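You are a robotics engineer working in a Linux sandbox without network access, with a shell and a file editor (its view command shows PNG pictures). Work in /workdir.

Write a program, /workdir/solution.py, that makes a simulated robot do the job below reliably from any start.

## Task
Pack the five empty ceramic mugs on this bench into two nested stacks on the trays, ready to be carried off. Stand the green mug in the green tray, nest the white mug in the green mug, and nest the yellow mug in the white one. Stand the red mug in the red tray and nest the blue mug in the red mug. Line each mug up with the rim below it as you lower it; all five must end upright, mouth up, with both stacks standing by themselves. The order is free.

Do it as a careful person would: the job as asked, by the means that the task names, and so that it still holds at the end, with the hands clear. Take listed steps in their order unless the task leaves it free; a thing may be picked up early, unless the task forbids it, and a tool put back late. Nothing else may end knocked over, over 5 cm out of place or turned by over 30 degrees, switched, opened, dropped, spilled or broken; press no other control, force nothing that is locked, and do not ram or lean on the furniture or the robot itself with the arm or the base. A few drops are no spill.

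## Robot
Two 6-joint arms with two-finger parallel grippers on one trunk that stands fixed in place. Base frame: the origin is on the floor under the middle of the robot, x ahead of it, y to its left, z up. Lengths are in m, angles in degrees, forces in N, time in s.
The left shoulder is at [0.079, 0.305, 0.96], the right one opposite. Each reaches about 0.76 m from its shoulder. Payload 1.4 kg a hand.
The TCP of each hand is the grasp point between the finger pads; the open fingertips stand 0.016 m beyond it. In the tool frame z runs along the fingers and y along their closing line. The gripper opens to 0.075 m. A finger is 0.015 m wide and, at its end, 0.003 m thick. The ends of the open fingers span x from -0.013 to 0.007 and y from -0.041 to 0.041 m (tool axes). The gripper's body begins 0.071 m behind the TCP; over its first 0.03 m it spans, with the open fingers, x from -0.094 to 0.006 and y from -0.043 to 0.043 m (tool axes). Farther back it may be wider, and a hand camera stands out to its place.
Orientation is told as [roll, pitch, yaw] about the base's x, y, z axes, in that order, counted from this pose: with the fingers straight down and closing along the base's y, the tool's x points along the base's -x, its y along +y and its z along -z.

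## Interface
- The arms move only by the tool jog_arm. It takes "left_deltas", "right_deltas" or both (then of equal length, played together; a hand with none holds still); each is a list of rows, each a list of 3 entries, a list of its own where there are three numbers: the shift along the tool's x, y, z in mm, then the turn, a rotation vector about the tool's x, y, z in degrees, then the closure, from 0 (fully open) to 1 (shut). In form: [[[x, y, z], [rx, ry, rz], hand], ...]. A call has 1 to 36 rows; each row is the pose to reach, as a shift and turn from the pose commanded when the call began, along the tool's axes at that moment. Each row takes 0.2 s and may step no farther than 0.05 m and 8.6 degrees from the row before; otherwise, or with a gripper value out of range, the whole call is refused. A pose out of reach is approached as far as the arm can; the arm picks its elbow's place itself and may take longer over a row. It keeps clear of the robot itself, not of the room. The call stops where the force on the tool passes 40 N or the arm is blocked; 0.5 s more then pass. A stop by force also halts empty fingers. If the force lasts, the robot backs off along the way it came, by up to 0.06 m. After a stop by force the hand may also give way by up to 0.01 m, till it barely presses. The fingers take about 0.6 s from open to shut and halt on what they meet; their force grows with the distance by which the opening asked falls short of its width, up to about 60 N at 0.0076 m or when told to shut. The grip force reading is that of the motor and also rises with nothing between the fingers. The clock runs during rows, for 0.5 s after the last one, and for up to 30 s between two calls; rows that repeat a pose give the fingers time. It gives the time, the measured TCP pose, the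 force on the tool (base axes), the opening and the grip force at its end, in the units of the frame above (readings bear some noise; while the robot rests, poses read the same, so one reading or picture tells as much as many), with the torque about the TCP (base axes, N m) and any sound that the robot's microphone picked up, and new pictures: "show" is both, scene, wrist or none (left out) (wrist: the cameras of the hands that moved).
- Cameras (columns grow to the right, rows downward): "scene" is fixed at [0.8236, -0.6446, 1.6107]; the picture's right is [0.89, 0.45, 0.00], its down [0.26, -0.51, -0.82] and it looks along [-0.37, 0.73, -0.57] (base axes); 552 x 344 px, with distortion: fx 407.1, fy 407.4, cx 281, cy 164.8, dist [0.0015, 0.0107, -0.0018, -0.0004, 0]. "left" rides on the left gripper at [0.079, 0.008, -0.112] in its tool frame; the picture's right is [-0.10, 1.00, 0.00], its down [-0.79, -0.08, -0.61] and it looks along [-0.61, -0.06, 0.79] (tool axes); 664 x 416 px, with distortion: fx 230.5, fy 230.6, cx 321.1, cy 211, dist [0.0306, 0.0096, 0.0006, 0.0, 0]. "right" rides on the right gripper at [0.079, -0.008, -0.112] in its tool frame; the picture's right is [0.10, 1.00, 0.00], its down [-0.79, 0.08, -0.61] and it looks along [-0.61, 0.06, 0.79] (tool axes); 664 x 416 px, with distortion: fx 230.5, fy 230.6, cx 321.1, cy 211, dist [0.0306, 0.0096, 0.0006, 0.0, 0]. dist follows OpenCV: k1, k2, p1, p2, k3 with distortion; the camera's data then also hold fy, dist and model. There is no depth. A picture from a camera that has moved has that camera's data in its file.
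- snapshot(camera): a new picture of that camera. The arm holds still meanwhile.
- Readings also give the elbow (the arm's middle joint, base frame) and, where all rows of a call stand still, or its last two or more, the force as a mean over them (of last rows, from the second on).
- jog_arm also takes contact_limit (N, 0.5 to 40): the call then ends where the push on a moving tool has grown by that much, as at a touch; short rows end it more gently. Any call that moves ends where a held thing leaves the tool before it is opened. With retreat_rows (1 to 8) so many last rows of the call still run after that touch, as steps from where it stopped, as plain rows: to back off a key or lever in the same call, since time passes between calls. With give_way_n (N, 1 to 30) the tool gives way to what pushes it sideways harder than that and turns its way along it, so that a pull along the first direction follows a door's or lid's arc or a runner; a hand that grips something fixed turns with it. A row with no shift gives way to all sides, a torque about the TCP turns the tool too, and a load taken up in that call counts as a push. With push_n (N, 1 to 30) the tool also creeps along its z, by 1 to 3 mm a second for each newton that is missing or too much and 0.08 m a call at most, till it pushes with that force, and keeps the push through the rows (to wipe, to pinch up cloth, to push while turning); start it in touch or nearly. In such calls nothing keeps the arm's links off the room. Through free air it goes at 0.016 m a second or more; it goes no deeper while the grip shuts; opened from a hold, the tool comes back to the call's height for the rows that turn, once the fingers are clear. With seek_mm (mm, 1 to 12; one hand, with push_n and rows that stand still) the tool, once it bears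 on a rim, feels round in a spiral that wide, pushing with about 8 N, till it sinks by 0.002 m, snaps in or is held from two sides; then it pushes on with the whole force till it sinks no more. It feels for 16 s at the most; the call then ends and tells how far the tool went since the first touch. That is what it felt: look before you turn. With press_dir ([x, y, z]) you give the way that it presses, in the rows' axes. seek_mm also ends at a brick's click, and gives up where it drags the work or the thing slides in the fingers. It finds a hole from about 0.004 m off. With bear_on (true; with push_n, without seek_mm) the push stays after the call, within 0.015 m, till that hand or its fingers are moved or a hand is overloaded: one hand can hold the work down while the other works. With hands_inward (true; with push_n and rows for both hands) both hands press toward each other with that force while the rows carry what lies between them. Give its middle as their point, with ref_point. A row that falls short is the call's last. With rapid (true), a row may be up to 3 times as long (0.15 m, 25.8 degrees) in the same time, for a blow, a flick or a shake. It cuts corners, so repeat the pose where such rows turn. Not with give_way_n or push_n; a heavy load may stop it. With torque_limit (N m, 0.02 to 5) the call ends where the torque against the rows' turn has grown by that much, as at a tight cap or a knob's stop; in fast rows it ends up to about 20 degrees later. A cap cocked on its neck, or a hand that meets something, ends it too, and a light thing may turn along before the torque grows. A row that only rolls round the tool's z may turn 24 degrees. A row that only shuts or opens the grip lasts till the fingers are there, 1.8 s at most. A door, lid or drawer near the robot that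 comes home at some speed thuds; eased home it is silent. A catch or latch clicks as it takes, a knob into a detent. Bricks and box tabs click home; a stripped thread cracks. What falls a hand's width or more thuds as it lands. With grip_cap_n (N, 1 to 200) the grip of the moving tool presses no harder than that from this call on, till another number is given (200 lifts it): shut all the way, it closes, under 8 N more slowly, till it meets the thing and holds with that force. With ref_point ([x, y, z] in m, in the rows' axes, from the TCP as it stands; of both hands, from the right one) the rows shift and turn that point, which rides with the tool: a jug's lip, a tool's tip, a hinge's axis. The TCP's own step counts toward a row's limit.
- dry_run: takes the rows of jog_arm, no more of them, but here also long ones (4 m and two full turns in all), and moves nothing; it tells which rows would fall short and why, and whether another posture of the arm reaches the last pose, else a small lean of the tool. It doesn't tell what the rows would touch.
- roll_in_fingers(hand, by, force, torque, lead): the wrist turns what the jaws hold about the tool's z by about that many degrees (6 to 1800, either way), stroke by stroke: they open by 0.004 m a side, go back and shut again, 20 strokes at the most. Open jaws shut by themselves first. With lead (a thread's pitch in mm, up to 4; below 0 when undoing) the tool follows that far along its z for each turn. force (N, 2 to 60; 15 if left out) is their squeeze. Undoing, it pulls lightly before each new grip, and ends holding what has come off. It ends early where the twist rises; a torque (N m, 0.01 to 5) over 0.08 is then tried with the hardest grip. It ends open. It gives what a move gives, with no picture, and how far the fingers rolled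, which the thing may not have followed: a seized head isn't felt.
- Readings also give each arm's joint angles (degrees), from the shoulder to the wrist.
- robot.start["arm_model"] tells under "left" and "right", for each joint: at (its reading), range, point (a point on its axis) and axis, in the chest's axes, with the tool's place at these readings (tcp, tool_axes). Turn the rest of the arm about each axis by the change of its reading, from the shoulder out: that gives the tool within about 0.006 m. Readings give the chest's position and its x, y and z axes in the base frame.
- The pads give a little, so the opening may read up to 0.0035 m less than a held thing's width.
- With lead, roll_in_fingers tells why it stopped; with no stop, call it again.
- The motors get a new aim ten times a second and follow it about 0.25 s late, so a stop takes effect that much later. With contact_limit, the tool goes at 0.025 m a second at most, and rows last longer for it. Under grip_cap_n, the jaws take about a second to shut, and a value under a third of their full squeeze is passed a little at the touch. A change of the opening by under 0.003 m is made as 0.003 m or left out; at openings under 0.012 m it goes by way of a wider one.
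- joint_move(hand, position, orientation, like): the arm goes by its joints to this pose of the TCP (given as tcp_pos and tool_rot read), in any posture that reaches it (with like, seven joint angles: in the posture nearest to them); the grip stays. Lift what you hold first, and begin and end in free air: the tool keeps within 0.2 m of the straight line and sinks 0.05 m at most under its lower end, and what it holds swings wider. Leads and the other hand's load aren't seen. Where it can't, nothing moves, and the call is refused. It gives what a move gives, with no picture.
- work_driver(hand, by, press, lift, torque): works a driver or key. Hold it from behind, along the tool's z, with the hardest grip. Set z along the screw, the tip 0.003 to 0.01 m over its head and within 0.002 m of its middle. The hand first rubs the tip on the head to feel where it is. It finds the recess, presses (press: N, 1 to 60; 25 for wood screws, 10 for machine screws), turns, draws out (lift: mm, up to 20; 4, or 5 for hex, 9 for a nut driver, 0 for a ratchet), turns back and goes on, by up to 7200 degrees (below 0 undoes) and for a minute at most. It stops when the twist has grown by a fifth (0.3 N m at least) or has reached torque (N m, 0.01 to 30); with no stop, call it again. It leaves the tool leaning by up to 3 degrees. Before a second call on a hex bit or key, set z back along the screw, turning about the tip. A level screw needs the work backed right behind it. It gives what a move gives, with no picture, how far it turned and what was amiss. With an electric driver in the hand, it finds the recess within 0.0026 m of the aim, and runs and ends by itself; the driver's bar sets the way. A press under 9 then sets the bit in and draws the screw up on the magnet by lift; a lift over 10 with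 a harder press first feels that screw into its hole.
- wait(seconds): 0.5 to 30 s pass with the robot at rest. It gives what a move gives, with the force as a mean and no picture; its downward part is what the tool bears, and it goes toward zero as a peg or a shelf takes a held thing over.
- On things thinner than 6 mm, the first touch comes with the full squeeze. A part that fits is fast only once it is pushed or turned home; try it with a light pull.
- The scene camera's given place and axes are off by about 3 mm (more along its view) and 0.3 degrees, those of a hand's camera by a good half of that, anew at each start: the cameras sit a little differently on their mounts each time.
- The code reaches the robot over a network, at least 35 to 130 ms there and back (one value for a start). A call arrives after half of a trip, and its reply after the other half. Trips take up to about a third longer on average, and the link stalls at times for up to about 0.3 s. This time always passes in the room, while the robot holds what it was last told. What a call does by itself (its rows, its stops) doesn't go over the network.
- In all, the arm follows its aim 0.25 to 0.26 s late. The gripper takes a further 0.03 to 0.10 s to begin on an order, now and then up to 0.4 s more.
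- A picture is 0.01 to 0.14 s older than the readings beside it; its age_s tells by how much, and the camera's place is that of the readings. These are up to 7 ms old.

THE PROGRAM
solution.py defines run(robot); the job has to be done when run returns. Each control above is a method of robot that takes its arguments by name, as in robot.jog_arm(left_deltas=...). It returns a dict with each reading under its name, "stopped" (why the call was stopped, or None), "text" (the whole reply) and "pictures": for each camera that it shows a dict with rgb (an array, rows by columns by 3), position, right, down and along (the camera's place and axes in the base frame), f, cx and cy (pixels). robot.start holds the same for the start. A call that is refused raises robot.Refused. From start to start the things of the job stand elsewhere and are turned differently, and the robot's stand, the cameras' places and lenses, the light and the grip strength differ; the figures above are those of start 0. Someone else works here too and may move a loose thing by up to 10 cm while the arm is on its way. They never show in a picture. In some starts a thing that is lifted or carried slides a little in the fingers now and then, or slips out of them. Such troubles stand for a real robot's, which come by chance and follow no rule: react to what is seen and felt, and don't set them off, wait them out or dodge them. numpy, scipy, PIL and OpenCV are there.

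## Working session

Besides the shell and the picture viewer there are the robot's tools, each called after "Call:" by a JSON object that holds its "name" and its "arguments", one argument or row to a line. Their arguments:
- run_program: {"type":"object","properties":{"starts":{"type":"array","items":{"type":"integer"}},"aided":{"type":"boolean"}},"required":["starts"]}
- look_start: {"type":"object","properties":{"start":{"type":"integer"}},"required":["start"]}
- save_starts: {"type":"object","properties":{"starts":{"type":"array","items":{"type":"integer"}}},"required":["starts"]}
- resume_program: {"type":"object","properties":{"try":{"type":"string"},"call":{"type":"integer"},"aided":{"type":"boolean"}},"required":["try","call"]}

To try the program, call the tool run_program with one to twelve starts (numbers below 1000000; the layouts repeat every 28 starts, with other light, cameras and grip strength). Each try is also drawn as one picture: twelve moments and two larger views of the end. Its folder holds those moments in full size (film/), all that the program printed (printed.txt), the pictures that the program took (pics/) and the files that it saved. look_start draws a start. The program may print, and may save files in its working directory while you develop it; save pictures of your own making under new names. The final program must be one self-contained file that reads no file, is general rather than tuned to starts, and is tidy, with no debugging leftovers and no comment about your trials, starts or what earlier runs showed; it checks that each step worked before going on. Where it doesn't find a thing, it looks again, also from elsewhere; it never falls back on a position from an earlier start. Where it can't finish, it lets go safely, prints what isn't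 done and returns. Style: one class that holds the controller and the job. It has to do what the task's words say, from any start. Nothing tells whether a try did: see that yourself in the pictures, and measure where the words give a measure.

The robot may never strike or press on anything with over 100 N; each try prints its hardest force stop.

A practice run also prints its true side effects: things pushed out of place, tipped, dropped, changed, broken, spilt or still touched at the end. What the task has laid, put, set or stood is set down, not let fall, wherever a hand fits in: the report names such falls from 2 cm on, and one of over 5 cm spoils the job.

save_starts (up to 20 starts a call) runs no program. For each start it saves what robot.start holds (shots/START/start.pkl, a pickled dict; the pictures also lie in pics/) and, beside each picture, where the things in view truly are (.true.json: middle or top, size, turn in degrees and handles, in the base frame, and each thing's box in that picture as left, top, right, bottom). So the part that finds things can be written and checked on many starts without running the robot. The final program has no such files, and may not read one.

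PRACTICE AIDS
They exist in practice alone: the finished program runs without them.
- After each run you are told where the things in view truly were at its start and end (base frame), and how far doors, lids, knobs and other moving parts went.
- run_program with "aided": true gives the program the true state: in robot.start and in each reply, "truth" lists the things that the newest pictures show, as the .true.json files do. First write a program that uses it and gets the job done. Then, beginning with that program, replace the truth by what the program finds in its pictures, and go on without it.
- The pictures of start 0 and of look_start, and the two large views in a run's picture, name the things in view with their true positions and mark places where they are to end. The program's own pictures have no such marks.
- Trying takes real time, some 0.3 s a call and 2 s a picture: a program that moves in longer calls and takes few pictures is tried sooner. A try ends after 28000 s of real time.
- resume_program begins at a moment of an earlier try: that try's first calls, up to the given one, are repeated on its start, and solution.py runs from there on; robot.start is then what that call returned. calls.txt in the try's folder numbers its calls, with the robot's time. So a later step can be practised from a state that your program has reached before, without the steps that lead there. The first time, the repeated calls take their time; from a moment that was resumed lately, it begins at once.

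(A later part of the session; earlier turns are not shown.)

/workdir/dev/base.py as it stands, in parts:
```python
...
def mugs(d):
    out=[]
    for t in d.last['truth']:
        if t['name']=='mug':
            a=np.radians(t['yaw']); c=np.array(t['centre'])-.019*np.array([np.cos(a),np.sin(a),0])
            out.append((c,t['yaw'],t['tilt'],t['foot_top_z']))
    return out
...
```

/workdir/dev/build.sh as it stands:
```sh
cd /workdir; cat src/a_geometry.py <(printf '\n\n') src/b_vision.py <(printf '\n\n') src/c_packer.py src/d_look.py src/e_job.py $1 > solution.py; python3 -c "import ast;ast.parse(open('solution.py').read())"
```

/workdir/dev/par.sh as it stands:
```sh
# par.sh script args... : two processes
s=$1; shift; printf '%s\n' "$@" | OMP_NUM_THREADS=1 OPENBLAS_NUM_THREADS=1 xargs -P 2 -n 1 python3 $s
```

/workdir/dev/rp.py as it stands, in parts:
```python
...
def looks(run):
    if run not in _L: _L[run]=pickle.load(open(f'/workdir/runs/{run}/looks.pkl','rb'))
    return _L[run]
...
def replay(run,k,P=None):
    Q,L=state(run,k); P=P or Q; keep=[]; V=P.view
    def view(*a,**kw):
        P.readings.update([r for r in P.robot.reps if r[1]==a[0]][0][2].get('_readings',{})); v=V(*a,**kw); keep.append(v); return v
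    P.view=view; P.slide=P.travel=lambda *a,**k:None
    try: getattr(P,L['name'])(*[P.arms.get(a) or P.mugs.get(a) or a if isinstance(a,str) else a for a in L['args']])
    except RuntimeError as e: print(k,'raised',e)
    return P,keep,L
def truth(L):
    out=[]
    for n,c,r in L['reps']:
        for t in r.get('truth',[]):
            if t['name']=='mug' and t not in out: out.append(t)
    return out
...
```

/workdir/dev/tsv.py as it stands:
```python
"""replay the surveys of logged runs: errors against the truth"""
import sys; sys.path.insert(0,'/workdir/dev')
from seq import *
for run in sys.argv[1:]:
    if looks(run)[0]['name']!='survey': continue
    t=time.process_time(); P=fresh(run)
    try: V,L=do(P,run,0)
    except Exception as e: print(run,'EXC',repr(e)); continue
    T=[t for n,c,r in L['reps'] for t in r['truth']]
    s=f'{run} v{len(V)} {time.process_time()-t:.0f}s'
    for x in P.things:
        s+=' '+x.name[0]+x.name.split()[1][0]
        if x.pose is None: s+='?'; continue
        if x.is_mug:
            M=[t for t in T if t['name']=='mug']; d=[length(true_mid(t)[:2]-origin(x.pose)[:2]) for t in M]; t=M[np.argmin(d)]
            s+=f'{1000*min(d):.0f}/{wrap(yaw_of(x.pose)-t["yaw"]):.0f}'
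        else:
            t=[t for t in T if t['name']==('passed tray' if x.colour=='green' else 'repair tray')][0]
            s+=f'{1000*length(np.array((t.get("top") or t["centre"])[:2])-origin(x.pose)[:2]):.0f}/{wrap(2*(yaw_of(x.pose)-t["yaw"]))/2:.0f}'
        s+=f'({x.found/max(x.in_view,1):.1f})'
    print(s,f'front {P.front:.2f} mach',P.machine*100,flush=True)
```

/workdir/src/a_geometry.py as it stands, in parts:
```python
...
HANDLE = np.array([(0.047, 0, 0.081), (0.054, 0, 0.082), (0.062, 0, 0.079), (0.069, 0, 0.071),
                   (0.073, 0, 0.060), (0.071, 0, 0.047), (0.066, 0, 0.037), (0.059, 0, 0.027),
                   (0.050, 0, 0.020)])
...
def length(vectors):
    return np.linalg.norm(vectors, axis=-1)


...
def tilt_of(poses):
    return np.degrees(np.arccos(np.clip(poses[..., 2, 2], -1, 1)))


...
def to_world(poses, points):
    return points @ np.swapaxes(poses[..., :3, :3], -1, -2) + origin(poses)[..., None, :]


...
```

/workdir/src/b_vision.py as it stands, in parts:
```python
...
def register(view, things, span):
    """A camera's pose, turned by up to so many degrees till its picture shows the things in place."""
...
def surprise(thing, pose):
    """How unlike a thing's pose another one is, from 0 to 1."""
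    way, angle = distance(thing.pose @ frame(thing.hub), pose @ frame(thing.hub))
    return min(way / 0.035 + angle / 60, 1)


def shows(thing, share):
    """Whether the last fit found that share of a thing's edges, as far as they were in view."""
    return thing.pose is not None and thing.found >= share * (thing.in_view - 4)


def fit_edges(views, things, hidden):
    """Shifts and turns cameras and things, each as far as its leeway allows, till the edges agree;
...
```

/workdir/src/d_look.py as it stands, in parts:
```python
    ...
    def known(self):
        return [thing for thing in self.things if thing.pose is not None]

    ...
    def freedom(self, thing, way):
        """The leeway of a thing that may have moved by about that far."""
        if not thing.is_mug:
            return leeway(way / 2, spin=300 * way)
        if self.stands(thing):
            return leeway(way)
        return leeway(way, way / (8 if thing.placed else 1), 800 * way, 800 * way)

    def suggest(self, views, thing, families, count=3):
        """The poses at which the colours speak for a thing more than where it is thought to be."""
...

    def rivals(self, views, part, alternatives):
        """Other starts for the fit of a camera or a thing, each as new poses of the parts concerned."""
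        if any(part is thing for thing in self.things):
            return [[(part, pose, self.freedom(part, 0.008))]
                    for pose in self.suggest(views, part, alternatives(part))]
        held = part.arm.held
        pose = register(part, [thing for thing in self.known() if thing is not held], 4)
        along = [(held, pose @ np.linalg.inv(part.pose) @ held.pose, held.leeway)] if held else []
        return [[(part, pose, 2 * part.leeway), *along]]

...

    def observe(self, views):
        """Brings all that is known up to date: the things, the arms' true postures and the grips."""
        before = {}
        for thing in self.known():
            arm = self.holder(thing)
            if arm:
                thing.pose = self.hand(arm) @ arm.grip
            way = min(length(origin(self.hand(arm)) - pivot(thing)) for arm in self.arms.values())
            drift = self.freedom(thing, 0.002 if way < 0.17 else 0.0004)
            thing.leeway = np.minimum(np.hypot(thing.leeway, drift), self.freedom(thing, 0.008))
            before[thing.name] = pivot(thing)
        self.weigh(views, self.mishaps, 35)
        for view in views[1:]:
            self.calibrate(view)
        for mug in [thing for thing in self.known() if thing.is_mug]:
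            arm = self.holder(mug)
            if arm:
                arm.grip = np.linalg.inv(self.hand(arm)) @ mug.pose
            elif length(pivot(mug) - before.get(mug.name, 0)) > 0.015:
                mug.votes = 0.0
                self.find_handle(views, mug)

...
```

```bash
cd /workdir && python3 - <<'EOF'
s=open('src/d_look.py').read()
a=s.index("    def rivals(self"); b=s.index("    def observe(self")
s=s[:a]+'''    def realign(self, view):
        """Turns a hand's camera, and the mug in that hand, to where the colours speak for it."""
        held = view.arm.held
        pose = register(view, [thing for thing in self.known() if thing is not held], 4)
        if held:
            held.pose = pose @ np.linalg.inv(view.pose) @ held.pose
        view.pose, view.leeway = pose, 2 * view.leeway

    def weigh(self, views, alternatives, trust):
        """Fits all that is known to the pictures. For a hand's camera or a thing that fits badly it
        tries other poses, and takes one if the gain outweighs the trust in what was expected."""
        parts = views + self.things

        def state():
            return [dict(vars(part)) for part in parts]

        def restore(saved):
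            for part, values in zip(parts, saved):
                vars(part).update(values)

        def attempt():
            nonlocal best, start, outcome
            trial = state()
            rating = (fit_edges(views, self.known(), self.hidden)
                      - trust * sum(surprise(*pair) for pair in expected))
            if rating > best + 4:
                best, start, outcome = rating, trial, state()
            restore(outcome)

        start = state()
        best, outcome = fit_edges(views, self.known(), self.hidden), state()
        expected = [(thing, thing.pose) for thing in self.known()]
        for view in views[1:]:
            if not shows(view, 0.4):
                restore(start)
                self.realign(view)
                attempt()
        for thing in self.things:
            if not shows(thing, 0.64):
                restore(start)
                for pose in list(self.suggest(views, thing, alternatives(thing))):
                    restore(start)
                    thing.pose = pose
                    thing.leeway = self.freedom(thing, 0.008)
                    attempt()
                restore(outcome)

'''+s[b:]
open('src/d_look.py','w').write(s)
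EOF
bash dev/build.sh dev/hook_log.py; bash dev/par.sh dev/tsv.py $(ls runs | grep -E '^(029)') 023_start16 023_start18 019_start7 019_start15 2>&1 | cut -c1-190
cat > /tmp/t.py <<'EOF'
import sys; sys.path.insert(0,'/workdir/dev')
from bench import *
for a in sys.argv[1:]:
    run='029_start'+a; k=len(looks(run))-1; t=time.process_time(); P,V,L=replay(run,k)
    T=truth(L); s=f'{run} #{k} {L["name"]} v{len(V)} {time.process_time()-t:.0f}s'
    for m in P.mugs.values():
        if m.fallen:
            if m.pose is None: s+=f' {m.colour} None'; continue
            c=to_world(m.pose,np.array([[.0188,0,.0475]]))[0]; t=min(T,key=lambda t:length(c-t['centre']))
            s+=f' {m.colour} err {1000*(c-t["centre"])} tilt {tilt_of(m.pose):.0f}/{t["tilt"]} handle {1000*(to_world(m.pose,HANDLE)[4]-t["handles"][0])} e{m.found:.0f}/{m.in_view}'
    print(s)
EOF
bash dev/par.sh /tmp/t.py 14 114 115 119 121
```

```text
029_start112 v3 8s gt1/0(0.8) rt1/0(0.7) gm1/-2(0.6) wm2/0(0.6) ym2/-1(0.7) rm3/1(0.8) bm3/1(0.8) front 0.36 mach [65. 46.]
029_start113 v3 11s gt8/-1(0.7) rt10/-0(0.8) gm7/-2(0.6) wm7/-2(0.7) ym8/-3(0.7) rm10/-3(0.8) bm12/6(0.8) front 0.37 mach [64. 26.]
029_start114 v3 5s gt6/-1(0.7) rt4/-0(0.9) gm4/-4(0.8) wm4/3(0.8) ym3/1(0.7) rm5/-1(0.8) bm4/-1(0.8) front 0.46 mach [75. 27.]
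029_start115 v3 10s gt10/-1(0.5) rt9/0(0.8) gm6/1(0.5) wm8/-1(0.7) ym7/3(0.7) rm8/-2(0.9) bm6/-0(0.7) front 0.32 mach [60. 52.]
029_start116 v3 11s gt9/0(0.8) rt10/0(0.8) gm10/-1(0.6) wm7/5(0.6) ym10/0(0.6) rm10/3(0.8) bm11/2(0.8) front 0.35 mach [64. 28.]
029_start117 v3 9s gt7/1(0.6) rt4/-0(0.7) gm3/-3(0.7) wm4/-2(0.7) ym3/-1(0.7) rm3/-3(0.7) bm3/-2(0.7) front 0.37 mach [64. 26.]
029_start118 v3 10s gt8/0(0.7) rt9/-0(0.8) gm8/-0(0.7) wm8/0(0.6) ym9/1(0.7) rm7/-1(0.8) bm10/-3(0.9) front 0.26 mach [60. 43.]
029_start119 v3 6s gt10/1(0.6) rt3/-1(0.8) gm4/-1(0.7) wm7/-3(0.7) ym6/-4(0.7) rm3/1(0.8) bm3/-1(0.8) front 0.38 mach [65. 32.]
029_start121 v3 11s gt5/-0(0.8) rt7/-0(0.8) gm6/-1(0.5) wm6/0(0.6) ym5/-4(0.6) rm7/-5(0.7) bm9/-1(0.5) front 0.32 mach [59. 42.]
029_start120 v3 15s gt6/-0(0.6) rt6/0(0.8) gm5/1(0.6) wm7/-1(0.8) ym5/3(0.6) rm4/1(0.8) bm4/3(0.8) front 0.31 mach [64. 27.]
029_start14 v3 8s gt4/-1(0.6) rt3/-0(0.8) gm2/5(0.6) wm3/0(0.7) ym3/-0(0.8) rm2/-2(0.9) bm3/-6(0.9) front 0.38 mach [65. 15.]
029_start20 v3 9s gt2/1(0.6) rt2/-0(0.7) gm5/-2(0.7) wm4/-0(0.6) ym4/-0(0.7) rm4/0(0.7) bm5/0(0.7) front 0.36 mach [65. 15.]
023_start16 v3 11s gt9/-0(0.9) rt9/-1(0.8) gm9/-3(0.7) wm8/-1(0.8) ym8/-3(0.7) rm8/-4(0.8) bm7/-2(0.8) front 0.34 mach [61. 32.]
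023_start18 v3 9s gt3/1(0.6) rt5/-0(0.6) gm2/3(0.7) wm2/1(0.7) ym2/1(0.6) rm3/2(0.8) bm3/0(0.6) front 0.38 mach [65. 26.]
019_start15 v3 5s gt11/1(0.6) rt10/-0(0.7) gm7/1(0.7) wm9/4(0.7) ym7/3(0.7) rm8/-2(0.7) bm7/-1(0.7) front 0.32 mach [59. 52.]
019_start7 v3 11s gt11/0(0.7) rt10/-0(0.7) gm9/-1(0.6) wm10/-3(0.7) ym11/-4(0.8) rm8/1(0.8) bm11/-1(0.9) front 0.38 mach [66. 32.]
029_start14 #4 review v3 13s red err [ 0.2 -3.3  0.5] tilt 0/0 handle [-0.3 -3.9  5. ] e135/156
029_start114 #34 review v3 23s white err [3.2 0.4 0.5] tilt 0/0 handle [3.3 0.5 5. ] e146/216
029_start115 #9 review v3 18s red err [ 2.6 -8.1 -2.1] tilt 90/89 handle [  1.3 -13.6  -0.2] e115/151
029_start119 #41 review v3 26s white err [-0.6 -4.7 -2.2] tilt 88/89 handle [-3.9 -8.9  0.2] e113/170
029_start121 #24 review v3 23s white err [-11.8 -31.8  16.5] tilt 0/89 handle [ -7.2 -40.4  53. ] e26/77
```

```bash
cd /workdir && ls && wc -l src/* && cat dev/build.sh && cat src/a_geometry.py
```

```text
dev
old
pics
runs
shots
solution.py
src
start0
  295 src/a_geometry.py
  347 src/b_vision.py
  407 src/c_packer.py
  289 src/d_look.py
  295 src/e_job.py
 1633 total
cd /workdir; cat src/a_geometry.py <(printf '\n\n') src/b_vision.py <(printf '\n\n') src/c_packer.py src/d_look.py src/e_job.py $1 > solution.py; python3 -c "import ast;ast.parse(open('solution.py').read())"
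"""Packs five mugs into two nested stacks on their trays.

The trays lie beyond the reach of a hand that points down, so each mug is carried by its handle,
with the hand pitched forward; a mug whose handle faces the wrong way is first turned by its rim.
The cameras find the things, measure how far each hand truly is from its readings, and line a
held mug up with the rim below it.

Lengths are in metres, angles in degrees. A pose is a 4 x 4 matrix in the base frame; most helpers
also take whole arrays of them. A mug's pose lies in the middle of its foot, with x to the handle.
"""
from itertools import product
from types import SimpleNamespace as Record

import cv2
import numpy as np
from scipy.spatial.transform import Rotation

# The job: each arm builds one stack, bottom first, in the tray of the bottom mug's colour.
STACKS = {'left': ('green', 'white', 'yellow'), 'right': ('red', 'blue')}
MOST_STEPS, MOST_FAILURES = 48, 8  # carries in all, and setbacks with any one mug

# The things.
BENCH = 0.88
MUG_HEIGHT, RIM_RADIUS, FOOT_RADIUS = 0.095, 0.0392, 0.0373
SEAT_DEPTH = 0.0034
MUG_MIDDLE = np.array([0, 0, MUG_HEIGHT / 2])
MUG_HUB = np.array([0, 0, 0.03])  # a nested mug tips about this point
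HANDLE = np.array([(0.047, 0, 0.081), (0.054, 0, 0.082), (0.062, 0, 0.079), (0.069, 0, 0.071),
                   (0.073, 0, 0.060), (0.071, 0, 0.047), (0.066, 0, 0.037), (0.059, 0, 0.027),
                   (0.050, 0, 0.020)])
TRAY_HALF, TRAY_HEIGHT, TRAY_FLOOR, TRAY_WALL = np.array([0.11, 0.08]), 0.03, 0.0035, 0.006
MACHINE_HEIGHT = 0.19
WOOD_HUE = 24
PAINTS = {'red': (0.8, 0.1, 0.08), 'yellow': (0.85, 0.7, 0.05), 'green': (0.15, 0.5, 0.15),
          'blue': (0.15, 0.3, 0.7), 'white': (0.8, 0.76, 0.72)}

# The hand, in the tool's axes. A finger is a wedge with sections (z, least x, thickness).
FINGER = np.array([(0.017, -0.013, 0.003), (-0.012, -0.038, 0.008), (-0.068, -0.094, 0.026)])
PALM = np.array(list(product((-0.094, 0.006), (-0.047, 0.047), (-0.09, -0.068))))
CAMERA = np.array([0.084, 0, -0.118])
FULL_OPENING, OPEN, NARROW = 0.075, 0.042, 0.023
SOFTNESS = np.array([1.7, 1.8, 3.6, 14, 14, 14])  # joints' sag per metre of a mug's lever
FRICTION = np.array([0, 0.9, 0.9, 0.9, 0, 0])  # a lifted joint stays put if eased by so much

X, Y, UP = np.eye(3)
DOWNWARD = np.diag([-1.0, 1.0, -1.0])


# ---------------------------------------------------------------- geometry

def length(vectors):
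    return np.linalg.norm(vectors, axis=-1)


def unit(vectors):
    return vectors / (length(vectors)[..., None] + 1e-12)


def ramp(values, zero, one):
    return np.clip((values - zero) / (one - zero), 0, 1)


def wrap(angles):
    return (angles + 180) % 360 - 180


def heading(vectors):
    return np.degrees(np.arctan2(vectors[..., 1], vectors[..., 0]))


def toward(angles):
    angles = np.radians(angles)
    return np.stack([np.cos(angles), np.sin(angles), 0 * angles], -1)


def turn(axis, angles=1.0):
    """Rotation matrices about an axis, by the angles times the axis' length."""
    vectors = np.radians(np.asarray(angles, float)[..., None] * axis)
    size = length(vectors)[..., None, None]
    skew = np.cross(np.eye(3), unit(vectors)[..., None, :])
    return np.eye(3) + np.sin(size) * skew + (1 - np.cos(size)) * skew @ skew


def turn_vector(matrices):
    return Rotation.from_matrix(matrices).as_rotvec(degrees=True)


def frame(position=np.zeros(3), axes=np.eye(3)):
    position = np.asarray(position, float)
    poses = np.zeros(np.broadcast_shapes(position.shape[:-1], axes.shape[:-2]) + (4, 4))
    poses[..., :3, :3], poses[..., :3, 3], poses[..., 3, 3] = axes, position, 1
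    return poses


def upright(position, yaw):
    return frame(position, turn(UP, yaw))


def pitched(position, azimuth, pitch):
    """Tool poses with the closing line level and the fingers pitched from straight down."""
    return frame(position, turn(UP, azimuth) @ turn(-Y, pitch) @ DOWNWARD)


def origin(poses):
    return poses[..., :3, 3]


def yaw_of(poses):
    return heading(poses[..., :3, 0])


def tilt_of(poses):
    return np.degrees(np.arccos(np.clip(poses[..., 2, 2], -1, 1)))


def shifted(poses, shift):
    return frame(shift) @ poses


def to_world(poses, points):
    return points @ np.swapaxes(poses[..., :3, :3], -1, -2) + origin(poses)[..., None, :]


def to_local(pose, points):
    return (points - origin(pose)) @ pose[:3, :3]


def distance(start, goal):
    """The way and the angle between poses."""
    trace = (start[..., :3, :3] * goal[..., :3, :3]).sum((-1, -2))
    angle = np.degrees(np.arccos(np.clip(trace / 2 - 0.5, -1, 1)))
    return length(origin(goal) - origin(start)), angle


def grid(*ranges):
    """All combinations of the values, as one flat array for each range."""
    return [values.ravel() for values in np.meshgrid(*ranges, indexing='ij')]


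def ring(radius, height, angles):
    return radius * toward(np.asarray(angles, float)) + height * UP


def outside(*excess):
    """Signed distance from a box-like solid, given how far a point lies beyond each face pair."""
    return (np.sqrt(sum(np.maximum(e, 0) ** 2 for e in excess))
            + np.minimum(np.maximum.reduce(excess), 0))


def lies(mug):
    return tilt_of(mug.pose) > 65


def seat_in(pose):
    """Where the foot of a mug belongs in the mug that has this pose."""
    return to_world(pose, np.array([[0, 0, MUG_HEIGHT - SEAT_DEPTH]]))[0]


def in_tray(pose, points, margin=0.0):
    return (abs(to_local(pose, points)[..., :2]) < TRAY_HALF - margin).all(-1)


def gap_to_body(pose, points):
    x, y, z = np.moveaxis(to_local(pose, points), -1, 0)
    return outside(np.hypot(x, y) - RIM_RADIUS, abs(z - MUG_HEIGHT / 2) - MUG_HEIGHT / 2)


def gap_to_handle(pose, points):
    x, y, z = np.moveaxis(to_local(pose, points), -1, 0)
    return outside(abs(x - 0.057) - 0.02, abs(y) - 0.007, abs(z - 0.051) - 0.035)


def gap_to_walls(pose, points):
    x, y, z = np.moveaxis(to_local(pose, points), -1, 0)
    across = outside(abs(x) - TRAY_HALF[0], abs(y) - TRAY_HALF[1])
    return outside(abs(across + TRAY_WALL / 2) - TRAY_WALL / 2, z - TRAY_HEIGHT)


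MUG_SKIN = np.vstack([ring(RIM_RADIUS, z, np.arange(0, 360, 30)) for z in (0, 0.045, MUG_HEIGHT)]
                     + [(HANDLE - 0.05 * UP) * 1.07 + 0.05 * UP + y * Y for y in (-0.007, 0.007)])
TRAY_CORNERS = np.array(list(product(*zip(-TRAY_HALF, TRAY_HALF), (0, TRAY_HEIGHT))))
SPINS = wrap(np.arange(0, 360, 3.0))
SWERVES = (0, 25, -25)  # how far the hands turn outward for a first, second and third look round


# ---------------------------------------------------------------- the arms

def make_arm(name, model, chest):
    """Lengths and limits of one arm, from the robot's own model of it."""
    points, angles = np.array(model['point']) + chest, np.array(model['at'])
    tcp, axes = np.array(model['tcp']) + chest, np.array(model['tool_axes'])
    forearm = points[4] - points[3]
    arm = Record(
        name=name, moving=[0, 1, 3, 4, 5, 6], zero=np.array([0, 0, 0, 0, 90, 0]),
        base=np.array([*points[0, :2], points[1, 2]]), offset=length((points[1] - points[0])[:2]),
        upper=length(points[3] - points[1]), fore=length(forearm),
        crank=angles[1] + angles[3] - np.degrees(np.arccos(unit(forearm)[2])),
        link=abs((points[5] - points[4]) @ np.cross(model['axis'][4], model['axis'][5])),
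        hand=np.array([(tcp - points[6]) @ axes[0], 0, (tcp - points[5]) @ axes[2]]))
    signs = np.array([-1, 1, 1, 1, -1, -1] if name == 'left' else [1] * 6)
    limits = (np.array(model['range'])[arm.moving] - arm.zero[:, None]) * signs[:, None]
    arm.low, arm.high = limits.min(1), limits.max(1)
    return arm


def linkage(arm, joints):
    """Shoulder, elbow, wrist, the hand's pivot and the tool's pose at these joint angles."""
    yaw, lean, bend, nod, swing, roll = np.moveaxis(joints, -1, 0)

    def along(angle):
        angle = np.radians(angle)[..., None]
        return np.sin(angle) * toward(yaw) + np.cos(angle) * UP

    shoulder = arm.base + arm.offset * toward(yaw)
    elbow = shoulder + arm.upper * along(lean)
    wrist = elbow + arm.fore * along(lean + bend - arm.crank)
    pivot = wrist + arm.link * along(lean + bend + nod)
    axes = (turn(UP, yaw) @ turn(Y, lean + bend + nod - 180) @ turn(-X, swing) @ DOWNWARD
            @ turn(UP, roll))
    return shoulder, elbow, wrist, pivot, frame(pivot + axes @ arm.hand, axes)


def tool_pose(arm, joints):
    return linkage(arm, joints)[-1]


def solve(arm, poses):
    """Joint angles for tool poses; beyond its reach the arm comes out stretched."""
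    axes = poses[..., :3, :3]
    pivot = origin(poses) - axes @ arm.hand - arm.base
    yaw = heading(pivot)
    ahead, aside = ((toward(a)[..., None, :] @ axes)[..., 0, :] for a in (yaw, yaw + 90))
    pitch = np.arctan2(ahead[..., 2], axes[..., 2, 2]) % (2 * np.pi)
    swing = -np.arcsin(np.clip(aside[..., 2], -1, 1))
    roll = np.arctan2(aside[..., 0], aside[..., 1])
    out = length(pivot[..., :2]) - arm.offset - arm.link * np.sin(pitch)
    rise = pivot[..., 2] - arm.link * np.cos(pitch)
    cosine = (out ** 2 + rise ** 2 - arm.upper ** 2 - arm.fore ** 2) / (2 * arm.upper * arm.fore)
    fold = np.arccos(np.clip(cosine, -1, 1))
    lean = np.arctan2(out, rise) - np.arctan2(arm.fore * np.sin(fold),
                                              arm.upper + arm.fore * np.cos(fold))
    bend = fold + np.radians(arm.crank)
    return np.degrees(np.stack([np.radians(yaw), lean, bend, pitch - lean - bend, swing, roll], -1))


def slack(arm, poses):
    """How many degrees the poses leave to the nearest joint limit or to a stretched elbow."""
    joints = solve(arm, poses)
    return np.minimum(np.minimum(joints - arm.low, arm.high - joints).min(-1) - 4,
                      (joints[..., 2] - arm.crank - 14) / 2)


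def sag(arm, joints, centre):
    """How far the joints give under a mug whose centre lies there in the tool's axes."""
    nudged = tool_pose(arm, joints[..., None, :] + 0.01 * np.eye(7, 6))
    heights = to_world(nudged, centre[None])[..., 0, 2]
    return -SOFTNESS * np.degrees(heights[..., :6] - heights[..., 6:]) / 0.01


def finger_corners(opening, sections):
    return np.array([[[(x, side * (opening / 2 + y), z) for x in (back, 0.006) for y in (0, thick)]
                      for z, back, thick in sections] for side in (-1, 1)])


def rods(arm, joints):
    """The arm, from the shoulder to the hand's camera, as rods: one end, other end, radius."""
    shoulder, elbow, wrist, pivot, pose = linkage(arm, joints)
    side = toward(joints[..., 0] + 90)
    crank = elbow + 0.06 * np.cross(unit(wrist - elbow), side) + 0.015 * unit(wrist - elbow)
    crest = pivot + 0.07 * np.cross(unit(pivot - wrist), side) - 0.012 * unit(pivot - wrist)
    motor, stem, camera = np.moveaxis(
        to_world(pose, np.array([(-0.044, 0, -0.11), (-0.02, 0, -0.125), CAMERA])), -2, 0)
    return [(shoulder, elbow, 0.04), (elbow, crank, 0.04), (crank, wrist, 0.038),
            (wrist, pivot, 0.035), (pivot, crest, 0.038), (pivot, motor, 0.034),
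            (stem, camera, 0.007), (camera, camera, 0.017)]


def arm_skin(arm, joints, opening):
    """Balls (centres, radii) that fill the hand and the forearm."""
    heights = np.linspace(FINGER[-1, 0], FINGER[0, 0], 6)
    corners = finger_corners(opening, np.stack(
        [np.interp(heights, FINGER[::-1, 0], column) for column in FINGER[::-1].T], 1))
    middles = (corners[:, :, 1] + corners[:, :, 3]) / 2
    hand = np.vstack([corners.reshape(-1, 3), middles.reshape(-1, 3), PALM])
    centres, radii = [to_world(tool_pose(arm, joints), hand)], [np.zeros(len(hand))]
    shares = np.linspace(0, 1, 4)[:, None]
    for start, end, radius in rods(arm, joints)[2:]:
        centres.append(start[..., None, :] + shares * (end - start)[..., None, :])
        radii.append(np.full(len(shares), radius))
    return np.concatenate(centres, -2), np.concatenate(radii)


def gap_to_rod(start, end, radius, points):
    share = np.clip((points - start) @ (end - start) / (length(end - start) ** 2 + 1e-9), 0, 1)
    return length(points - start - share[..., None] * (end - start)) - radius
```

```bash
cd /workdir && cat src/b_vision.py
```

```text
# ---------------------------------------------------------------- pictures

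def colour_maps(rgb):
    """For each colour, how much every pixel looks like it (0 to 1)."""
    smooth = cv2.cvtColor(cv2.GaussianBlur(rgb, (0, 0), 0.7), cv2.COLOR_RGB2HSV)
    hue, saturation, value = np.moveaxis(smooth, -1, 0)
    aside = saturation * np.sin(np.radians(hue - WOOD_HUE))

    def shade(middle, near, far):
        return ramp(abs(wrap(hue - middle)), far, near) * ramp(value, 0.04, 0.09)

    return {'red': shade(0, 18, 26) * ramp(aside, -0.09, -0.16) * ramp(saturation, 0.35, 0.5),
            'yellow': shade(46, 14, 22) * ramp(aside, 0.11, 0.18) * ramp(saturation, 0.35, 0.5),
            'green': shade(120, 42, 54) * ramp(saturation, 0.16, 0.3),
            'blue': shade(235, 35, 60) * ramp(saturation, 0.14, 0.3),
            'white': ramp(saturation, 0.48, 0.24) * ramp(value, 0.16, 0.3),
            'wood': shade(WOOD_HUE, 10, 16) * ramp(saturation, 0.2, 0.3) * ramp(value, 0.1, 0.16)}


def make_view(picture):
    axes = np.array([picture['right'], picture['down'], picture['along']]).T
    rgb = picture['rgb'].astype(np.float32) / 255
    return Record(pose=frame(picture['position'], Rotation.from_matrix(axes).as_matrix()),
                  focal=np.array([picture['f'], picture.get('fy', picture['f'])]),
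                  centre=np.array([picture['cx'], picture['cy']]),
                  distortion=picture.get('dist', np.zeros(5)), rgb=rgb, maps=colour_maps(rgb),
                  hub=np.zeros(3), strays={}, free_depth=np.full(rgb.shape[:2], 9, np.float32))


def to_pixels(view, local):
    """Where points that are given in the camera's axes appear in its picture."""
    x, y = np.moveaxis(np.clip(local[..., :2] / np.maximum(local[..., 2:], 1e-4), -3, 3), -1, 0)
    k1, k2, p1, p2, k3 = view.distortion
    r = x * x + y * y
    gain = 1 + r * (k1 + r * (k2 + r * k3))
    return view.centre + view.focal * np.stack([x * gain + 2 * p1 * x * y + p2 * (r + 2 * x * x),
                                                y * gain + 2 * p2 * x * y + p1 * (r + 2 * y * y)], -1)


def project(view, points):
    return to_pixels(view, to_local(view.pose, points))


def sample(image, pixels):
    table = pixels.reshape(len(pixels), -1, 2).astype(np.float32)
    values = cv2.remap(image, table, None, cv2.INTER_LINEAR)
    return values.reshape(pixels.shape[:-1] + image.shape[2:])


def probe(view, points):
    """The points' pixels, and whether each is in the picture and not behind the robot."""
    local = to_local(view.pose, points)
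    pixels = to_pixels(view, local)
    return pixels, (local[..., 2] > 0.02) & (sample(view.free_depth, pixels) > local[..., 2])


def silhouette(view, corners, margin):
    """Ones where a convex solid appears in the picture, and so many pixels around it."""
    patch = np.zeros_like(view.free_depth)
    cv2.fillConvexPoly(patch, cv2.convexHull(project(view, corners).round().astype(np.int32)), 1)
    return cv2.dilate(patch, np.ones((2 * margin + 1, 2 * margin + 1)))


def cover(view, corners):
    """Marks what a convex part of the robot hides in the picture."""
    depth = np.float32(to_local(view.pose, corners)[:, 2].min())
    if depth > 0.015:
        view.free_depth[(silhouette(view, corners, 2) > 0) & (view.free_depth > depth)] = depth


# ---------------------------------------------------------------- finding things by their colours

# Probes of a mug that is seen from +x: on its body, all round it, and in its mouth.
ON_BODY = np.vstack([ring(0.037, z, (-55, -25, 25, 55)) for z in (0.012, 0.035, 0.06, 0.083)])
OFF_BODY = np.vstack([ring(0.047, z, (-90, 90)) for z in (0.009, 0.035, 0.06, 0.086)]
                     + [ring(0.047, -0.007, (-30, 0, 30)), ring(0.047, 0.103, (150, 180, 210))])
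IN_MOUTH = ring(0.024, MUG_HEIGHT, np.arange(0, 360, 60))

# Probes of a tray: along each wall, and the way in which that wall faces.
WALL_NORMALS = np.repeat(toward(np.arange(0, 360, 90)), 7, 0)
WALL_POINTS = (WALL_NORMALS + np.tile(np.linspace(-0.85, 0.85, 7), 4)[:, None]
               * np.cross(UP, WALL_NORMALS)) * [*TRAY_HALF, 0]


def mug_probes(poses, eye):
    """Points that show a mug's colour, points that do not, and points that show its inside;
    also the sine of the angle from which the eye looks into the mouth."""
    sight = ((eye - origin(poses))[:, None] @ poses[:, :3, :3])[:, 0] - MUG_HEIGHT * UP
    facing = poses @ upright(np.zeros(3), heading(sight))
    around = OFF_BODY * np.ones((len(poses), 1, 1))
    around[sight[:, 2] < -MUG_HEIGHT / 2, :, 0] *= -1
    return [to_world(facing, points) for points in (ON_BODY, around, IN_MOUTH)], unit(sight)[:, 2]


def tray_probes(poses, eye):
    """Points just inside and just outside a tray's outline."""
    walls, normals = to_world(poses, WALL_POINTS), WALL_NORMALS @ np.swapaxes(poses[:, :3, :3], 1, 2)
    far = (((eye - walls) * normals).sum(-1) < 0)[..., None]
    edge, outward = walls + far * TRAY_HEIGHT * UP, 0.009 * (normals + np.where(far, UP, -UP))
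    return [edge - outward, edge + outward], None


def likeness(view, thing, groups, steepness):
    """How well the picture shows a thing at its probes: 1 at best, 0 where it is not in view."""
    def mean(image, group):
        pixels, seen = probe(view, groups[group])
        return (sample(image, pixels) * seen).mean(1), seen.mean(1)

    own = view.maps[thing.colour]
    on, seen = mean(own, 0)
    if not thing.is_mug:
        return on - 0.3 * (seen - on) - 1.2 * mean(own, 1)[0]
    stray = view.strays.get(thing.colour, own)
    apart = mean(stray, 0)[0]
    body = apart - 1.2 * mean(stray, 1)[0] - 0.3 * ramp(abs(steepness), 0.97, 0.85) * (seen - on)
    if thing.colour == 'white':
        # Its outside may mirror the wood, but its inside is always pale.
        pale, seen = mean(own, 2)
        mouth, weight = mean(stray, 2)[0] - (seen - pale), 0.6 * ramp(steepness, 0.15, 0.6)
        return (1 - weight) * body + weight * (mouth - mean(stray, 1)[0])
    # Against a tray of its own colour, a mug shows mainly by its white inside.
    pale, seen = mean(view.maps['white'] - own, 2)
    return body + 0.6 * ramp(steepness, 0.15, 0.35) * np.minimum(pale - 0.4 * seen, on - apart)


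def discount(view, things):
    """Notes how much of each colour shows apart from the trays and the other mugs' insides."""
    view.strays = dict(view.maps)
    for thing in things:
        colour, corners = ('white', MUG_SKIN[:36]) if thing.is_mug else (thing.colour, TRAY_CORNERS)
        corners = to_world(thing.pose, corners)
        if thing.colour != 'white' and to_local(view.pose, corners)[:, 2].min() > 0.015:
            view.strays[colour] = view.strays[colour] * (1 - 0.85 * silhouette(view, corners, 2))


def match(views, thing, poses):
    return np.concatenate([
        sum(likeness(view, thing, *thing.probes(batch, origin(view.pose))) for view in views)
        for batch in np.array_split(poses, 1 + len(poses) // 4000)])


def likeliest(views, thing, poses, count, least):
    """Up to so many poses, unlike each other, that match the pictures better than the least."""
    scores, picks = match(views, thing, poses), []
    while len(picks) < count and scores.max() > least:
        picks.append(poses[scores.argmax()])
        way, angle = distance(picks[-1], poses)
        scores[(way < 0.03) & (angle < 25)] = least
    return picks


def scatter(pose, spans, step, yaws=(0,)):
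    """A pose, shifted over a level grid and turned about the vertical."""
    x, y, yaw = grid(*(step * np.arange(-(span // step), span // step + 1) for span in spans), yaws)
    return upright(origin(pose) + np.stack([x, y, 0 * x], 1), yaw) @ frame(-origin(pose)) @ pose


def tipped(pose, pivot, turns, shifts):
    """A pose, turned about a point by each of the rotation vectors and moved by each shift."""
    changes = frame(pivot + shifts[:, None], turn(turns)).reshape(-1, 4, 4)
    return changes @ frame(-pivot) @ pose


def leanings(pose, step):
    """A mug's pose, tipped every way by up to 60 degrees and shifted every way by a step."""
    x, y = grid(*[np.arange(-60, 61, 6)] * 2)
    turns = np.stack([x, y, 0 * x], 1)[np.hypot(x, y) < 61]
    return pose @ tipped(np.eye(4), MUG_HUB, turns, np.stack(grid(*[(-step, 0, step)] * 3), 1))


def register(view, things, span):
    """A camera's pose, turned by up to so many degrees till its picture shows the things in place."""
    pose = view.pose
    for steps in (np.linspace(-span, span, 13), np.linspace(-span, span, 7) / 6):
        turns = turn(np.stack(grid(steps, steps, steps[::3] / 2), 1))
        back = view.pose @ np.linalg.inv(pose @ frame(axes=turns))
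        scores = -0.02 * length(turn_vector(turns)) / span
        for thing in things:
            groups, steepness = thing.probes(thing.pose[None], origin(view.pose))
            scores += likeness(view, thing, [to_world(back, group[0]) for group in groups], steepness)
        pose = pose @ frame(axes=turns[scores.argmax()])
    return pose


def handle_votes(view, mug, pose, hidden):
    """For each way the handle might point, how much of it shows there: a band of the mug's colour
    that stands out from what lies at both of its sides. The far scene camera counts less."""
    poses = pose @ upright(np.zeros(3), SPINS)
    points = to_world(poses, HANDLE)
    sight = unit(origin(view.pose) - points)
    across = unit(np.cross(np.gradient(points, axis=1), sight))
    half = np.hypot(0.0045, 0.006 * (across * poses[:, None, :3, 1]).sum(-1))
    pixels, seen = probe(view, points)
    edge = project(view, points + half[..., None] * across) - pixels
    ways = np.linspace(0.005, 0.12, 16)[:, None, None, None]
    seen &= (gap_to_body(pose, points + ways * sight).min(0) > 0) & ~hidden(view, points, mug)
    tones, paint, band = np.sqrt(view.rgb), unit(np.sqrt(PAINTS[mug.colour])), 0
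    for shift in (-1, 0, 1):
        middle = pixels + shift * (0.15 * edge + 0.6 * unit(edge))
        inner, outer = (np.array([sample(tones, middle + side * way) for side in (-1, 1)])
                        for way in (0.7 * edge - unit(edge), 1.2 * edge + 1.7 * unit(edge)))
        tinted = (length(unit(outer) - paint) - length(unit(inner) - paint)).min(0)
        own = np.maximum(sample(view.maps[mug.colour], middle), ramp(tinted, 0.015, 0.07))
        alike = ramp(unit(outer - inner).prod(0).sum(-1), 0, 0.6)
        band = np.maximum(band, own * alike * ramp(length(outer - inner).min(0), 0.025, 0.12))
    before_body = gap_to_body(pose, points - ways * sight).min(0) < 0.003
    return ((band - np.where(before_body, 0.2, 0.3)) * seen).mean(1) * (1 if view.arm else 0.4)


# ---------------------------------------------------------------- measuring things by their edges

SIDE, FOOT, LIP, GLAZE = range(4)


def mug_outline(eye):
    """The edges of a mug for an eye in its axes: points, their outward normals and their kinds."""
    heights = np.linspace(0.008, 0.088, 17)
    radii = np.interp(heights, (0, 0.05), (FOOT_RADIUS, RIM_RADIUS))
    edges = []
    for side in (-1, 1):
        out = toward(heading(eye) + side * np.degrees(np.arccos(radii / max(length(eye[:2]), 0.04))))
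        edges.append((out * radii[:, None] + heights[:, None] * UP, out, SIDE))
    out = toward(heading(eye) + np.arange(-175, 180, 10))
    for kind, radius, height, fillet in ((FOOT, FOOT_RADIUS - 0.004, 0.004, 0.004),
                                         (LIP, RIM_RADIUS - 0.002, MUG_HEIGHT - 0.002, 0.002),
                                         (GLAZE, 0.0385, 0.0938, 0)):
        centres = out * radius + height * UP
        level, above = ((eye - centres) * out).sum(1), eye[2] - height
        normals = unit(abs(level)[:, None] * UP - (above * np.sign(level))[:, None] * out)
        normals *= -1 if kind == FOOT else 1
        outer = (level > 0) & (above > 0.08 * level) if kind == GLAZE else (normals * out).sum(1) > 0
        shows = outer & (abs(normals[:, 2]) > 0.3)
        edges.append(((centres + fillet * normals)[shows], normals[shows], kind))
    points, normals = (np.vstack([edge[i] for edge in edges]) for i in (0, 1))
    return points, normals, np.concatenate([np.full(len(edge[0]), edge[2]) for edge in edges])


def tray_outline(eye):
    """The same for a tray: the top of its far walls and the bottom of its near ones."""
    far = (((eye - WALL_POINTS) * WALL_NORMALS).sum(1) < 0)[:, None]
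    points = WALL_POINTS + far * TRAY_HEIGHT * UP
    normals = unit(np.cross(eye - points, np.cross(UP, WALL_NORMALS)))
    return points, normals * np.sign((normals * WALL_NORMALS).sum(1))[:, None], np.full(len(far), SIDE)


def find_edges(view, thing, reach, hidden):
    """Seeks a thing's edges within about that distance of where they are expected.

    Gives the expected points that are in view, how a shift of each would move it across its edge,
    how far off the edge was found (both in shares of the reach), and how clear it was (0 to 1).
    """
    eye = to_local(thing.pose, origin(view.pose))
    points, normals, kinds = thing.outline(eye)
    points, normals = to_world(thing.pose, points), normals @ thing.pose[:3, :3].T
    pixels, seen = probe(view, points)
    seen[seen] = ~hidden(view, points[seen], thing)
    points, normals, kinds, pixels = points[seen], normals[seen], kinds[seen], pixels[seen]
    if not seen.any():
        return points, points, np.zeros(0), np.zeros(0)
    depth = to_local(view.pose, points)[:, 2:]
    reach = max(2, reach * (150 + view.focal[0] / max(depth.mean(), 0.12)))
    rates = (project(view, points[:, None] + 1e-4 * np.eye(3)) - pixels[:, None]) / 1e-4
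    along = unit(np.einsum('ni,nij->nj', np.cross(normals, points - origin(view.pose)), rates))
    across = along[:, ::-1] * [1, -1]
    across *= np.sign(np.einsum('ni,nij,nj->n', normals, rates, across))[:, None]
    steps = np.arange(-round(reach) - 2.5, round(reach) + 2.6, 0.5)
    lines = pixels[:, None] + steps[:, None] * across[:, None]
    rgb = sum(sample(view.rgb, lines + k * along[:, None]) for k in (-1, 0, 1)) / 3
    change = (rgb[:, 2:] - rgb[:, :-2])[:, 4:-4]
    own, pale = (sample(view.maps[colour], lines) for colour in (thing.colour, 'white'))
    free = sample(view.free_depth, lines) > depth
    strength, fitting = length(change), own[:, 1:-9] * (1 - 0.6 * own[:, 9:-1])
    # From above, the lip is a thin line that is brighter than what lies round it.
    bright = (kinds == LIP) & (eye[2] > MUG_HEIGHT), (kinds == GLAZE) & (thing.colour == 'white')
    for rows, sign, paleness in zip(bright, (-1, 1), (pale[:, 4:-6], pale[:, 6:-4])):
        strength[rows] = np.maximum(sign * change[rows].sum(2) / 3 ** 0.5, 0)
        fitting[rows] = np.maximum(paleness[rows], 0.5)
    peak = np.zeros(strength.shape, bool)
    peak[:, 1:-1] = (strength[:, 1:-1] >= strength[:, :-2]) & (strength[:, 1:-1] >= strength[:, 2:])
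    steps = steps[5:-5]
    score = np.sqrt(strength) * fitting * peak * free[:, 3:-7] * free[:, 7:-3]
    rows = np.arange(len(points))
    best = np.clip((score * np.exp(-0.5 * (steps / reach) ** 2)).argmax(1), 1, len(steps) - 2)
    before, at, after = (strength[rows, best + k] for k in (-1, 0, 1))
    offsets = steps[best] + np.clip((before - after) / np.minimum(before - 2 * at + after, -1e-6),
                                    -1, 1) / 4
    return (points, np.einsum('nj,nij->ni', across, rates) / reach, offsets / reach,
            ramp(score[rows, best], 0.06, 0.25))


def leeway(level, vertical=1e-5, tilt=1e-3, spin=1e-3):
    """How far a fit may shift a camera or a thing, and how far it may turn it."""
    return np.array([level, level, vertical, tilt, tilt, spin])


def pivot(part):
    return to_world(part.pose, part.hub[None])[0]


def surprise(thing, pose):
    """How unlike a thing's pose another one is, from 0 to 1."""
    way, angle = distance(thing.pose @ frame(thing.hub), pose @ frame(thing.hub))
    return min(way / 0.035 + angle / 60, 1)


def shows(thing, share):
    """Whether the last fit found that share of a thing's edges, as far as they were in view."""
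    return thing.pose is not None and thing.found >= share * (thing.in_view - 4)


def fit_edges(views, things, hidden):
    """Shifts and turns cameras and things, each as far as its leeway allows, till the edges agree;
    a held mug also goes along with its hand's camera. Leaves each the leeway that remains, notes
    how many of a thing's edge points are in view and how many were found, and rates the outcome."""
    parts = views + things
    stiffness = np.concatenate([part.leeway for part in parts]) ** -2.0
    moved = np.zeros(stiffness.size)
    carriers = {j: i for (i, view), (j, thing) in product(enumerate(views), enumerate(parts))
                if view.arm and view.arm.held is thing}
    for reach in (0.018, 0.012, 0.007, 0.004, 0.002, 0.001):
        blocks = []
        for part in parts:
            part.in_view = part.found = 0
        for (j, thing), (i, view) in product(enumerate(things, len(views)), enumerate(views)):
            points, rates, offsets, clarity = find_edges(view, thing, reach, hidden)
            slopes = np.zeros((len(points), len(parts), 6))
            for k, sign in [(j, 1), (i, -1)] + [(carriers.get(j), 1)] * (j in carriers):
                levers = np.radians(points - pivot(parts[k]))
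                slopes[:, k] += sign * np.hstack([rates, np.cross(levers, rates)])
            blocks.append((slopes.reshape(-1, moved.size), offsets, clarity))
            for part in (thing,) if carriers.get(j) == i else (thing, view):
                part.in_view += len(points)
                part.found += (clarity * ramp(abs(offsets), 0.7, 0.3)).sum()
        slopes, offsets, clarity = (np.concatenate(column) for column in zip(*blocks))
        step = np.zeros_like(moved)
        for scale in (2, 1, 0.7, 0.5, 0.35, 0.35):
            weights = 4 * clarity / (1 + ((offsets - slopes @ step) / scale) ** 2) ** 2
            spread = np.linalg.inv(slopes.T @ (slopes * weights[:, None]) + np.diag(stiffness))
            step = spread @ (slopes.T @ (weights * offsets) - stiffness * moved)
        moved += step
        changes = [frame(pivot(part) + change[:3], turn(change[3:])) @ frame(-pivot(part))
                   for part, change in zip(parts, step.reshape(-1, 6))]
        for j, part in enumerate(parts):
            part.pose = (changes[carriers[j]] if j in carriers else np.eye(4)) @ changes[j] @ part.pose
    for part, rest in zip(parts, np.sqrt(np.diag(spread)).reshape(-1, 6)):
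        part.leeway = rest
    return sum(thing.found - 0.25 * thing.in_view for thing in things) - stiffness @ moved ** 2 / 2
```

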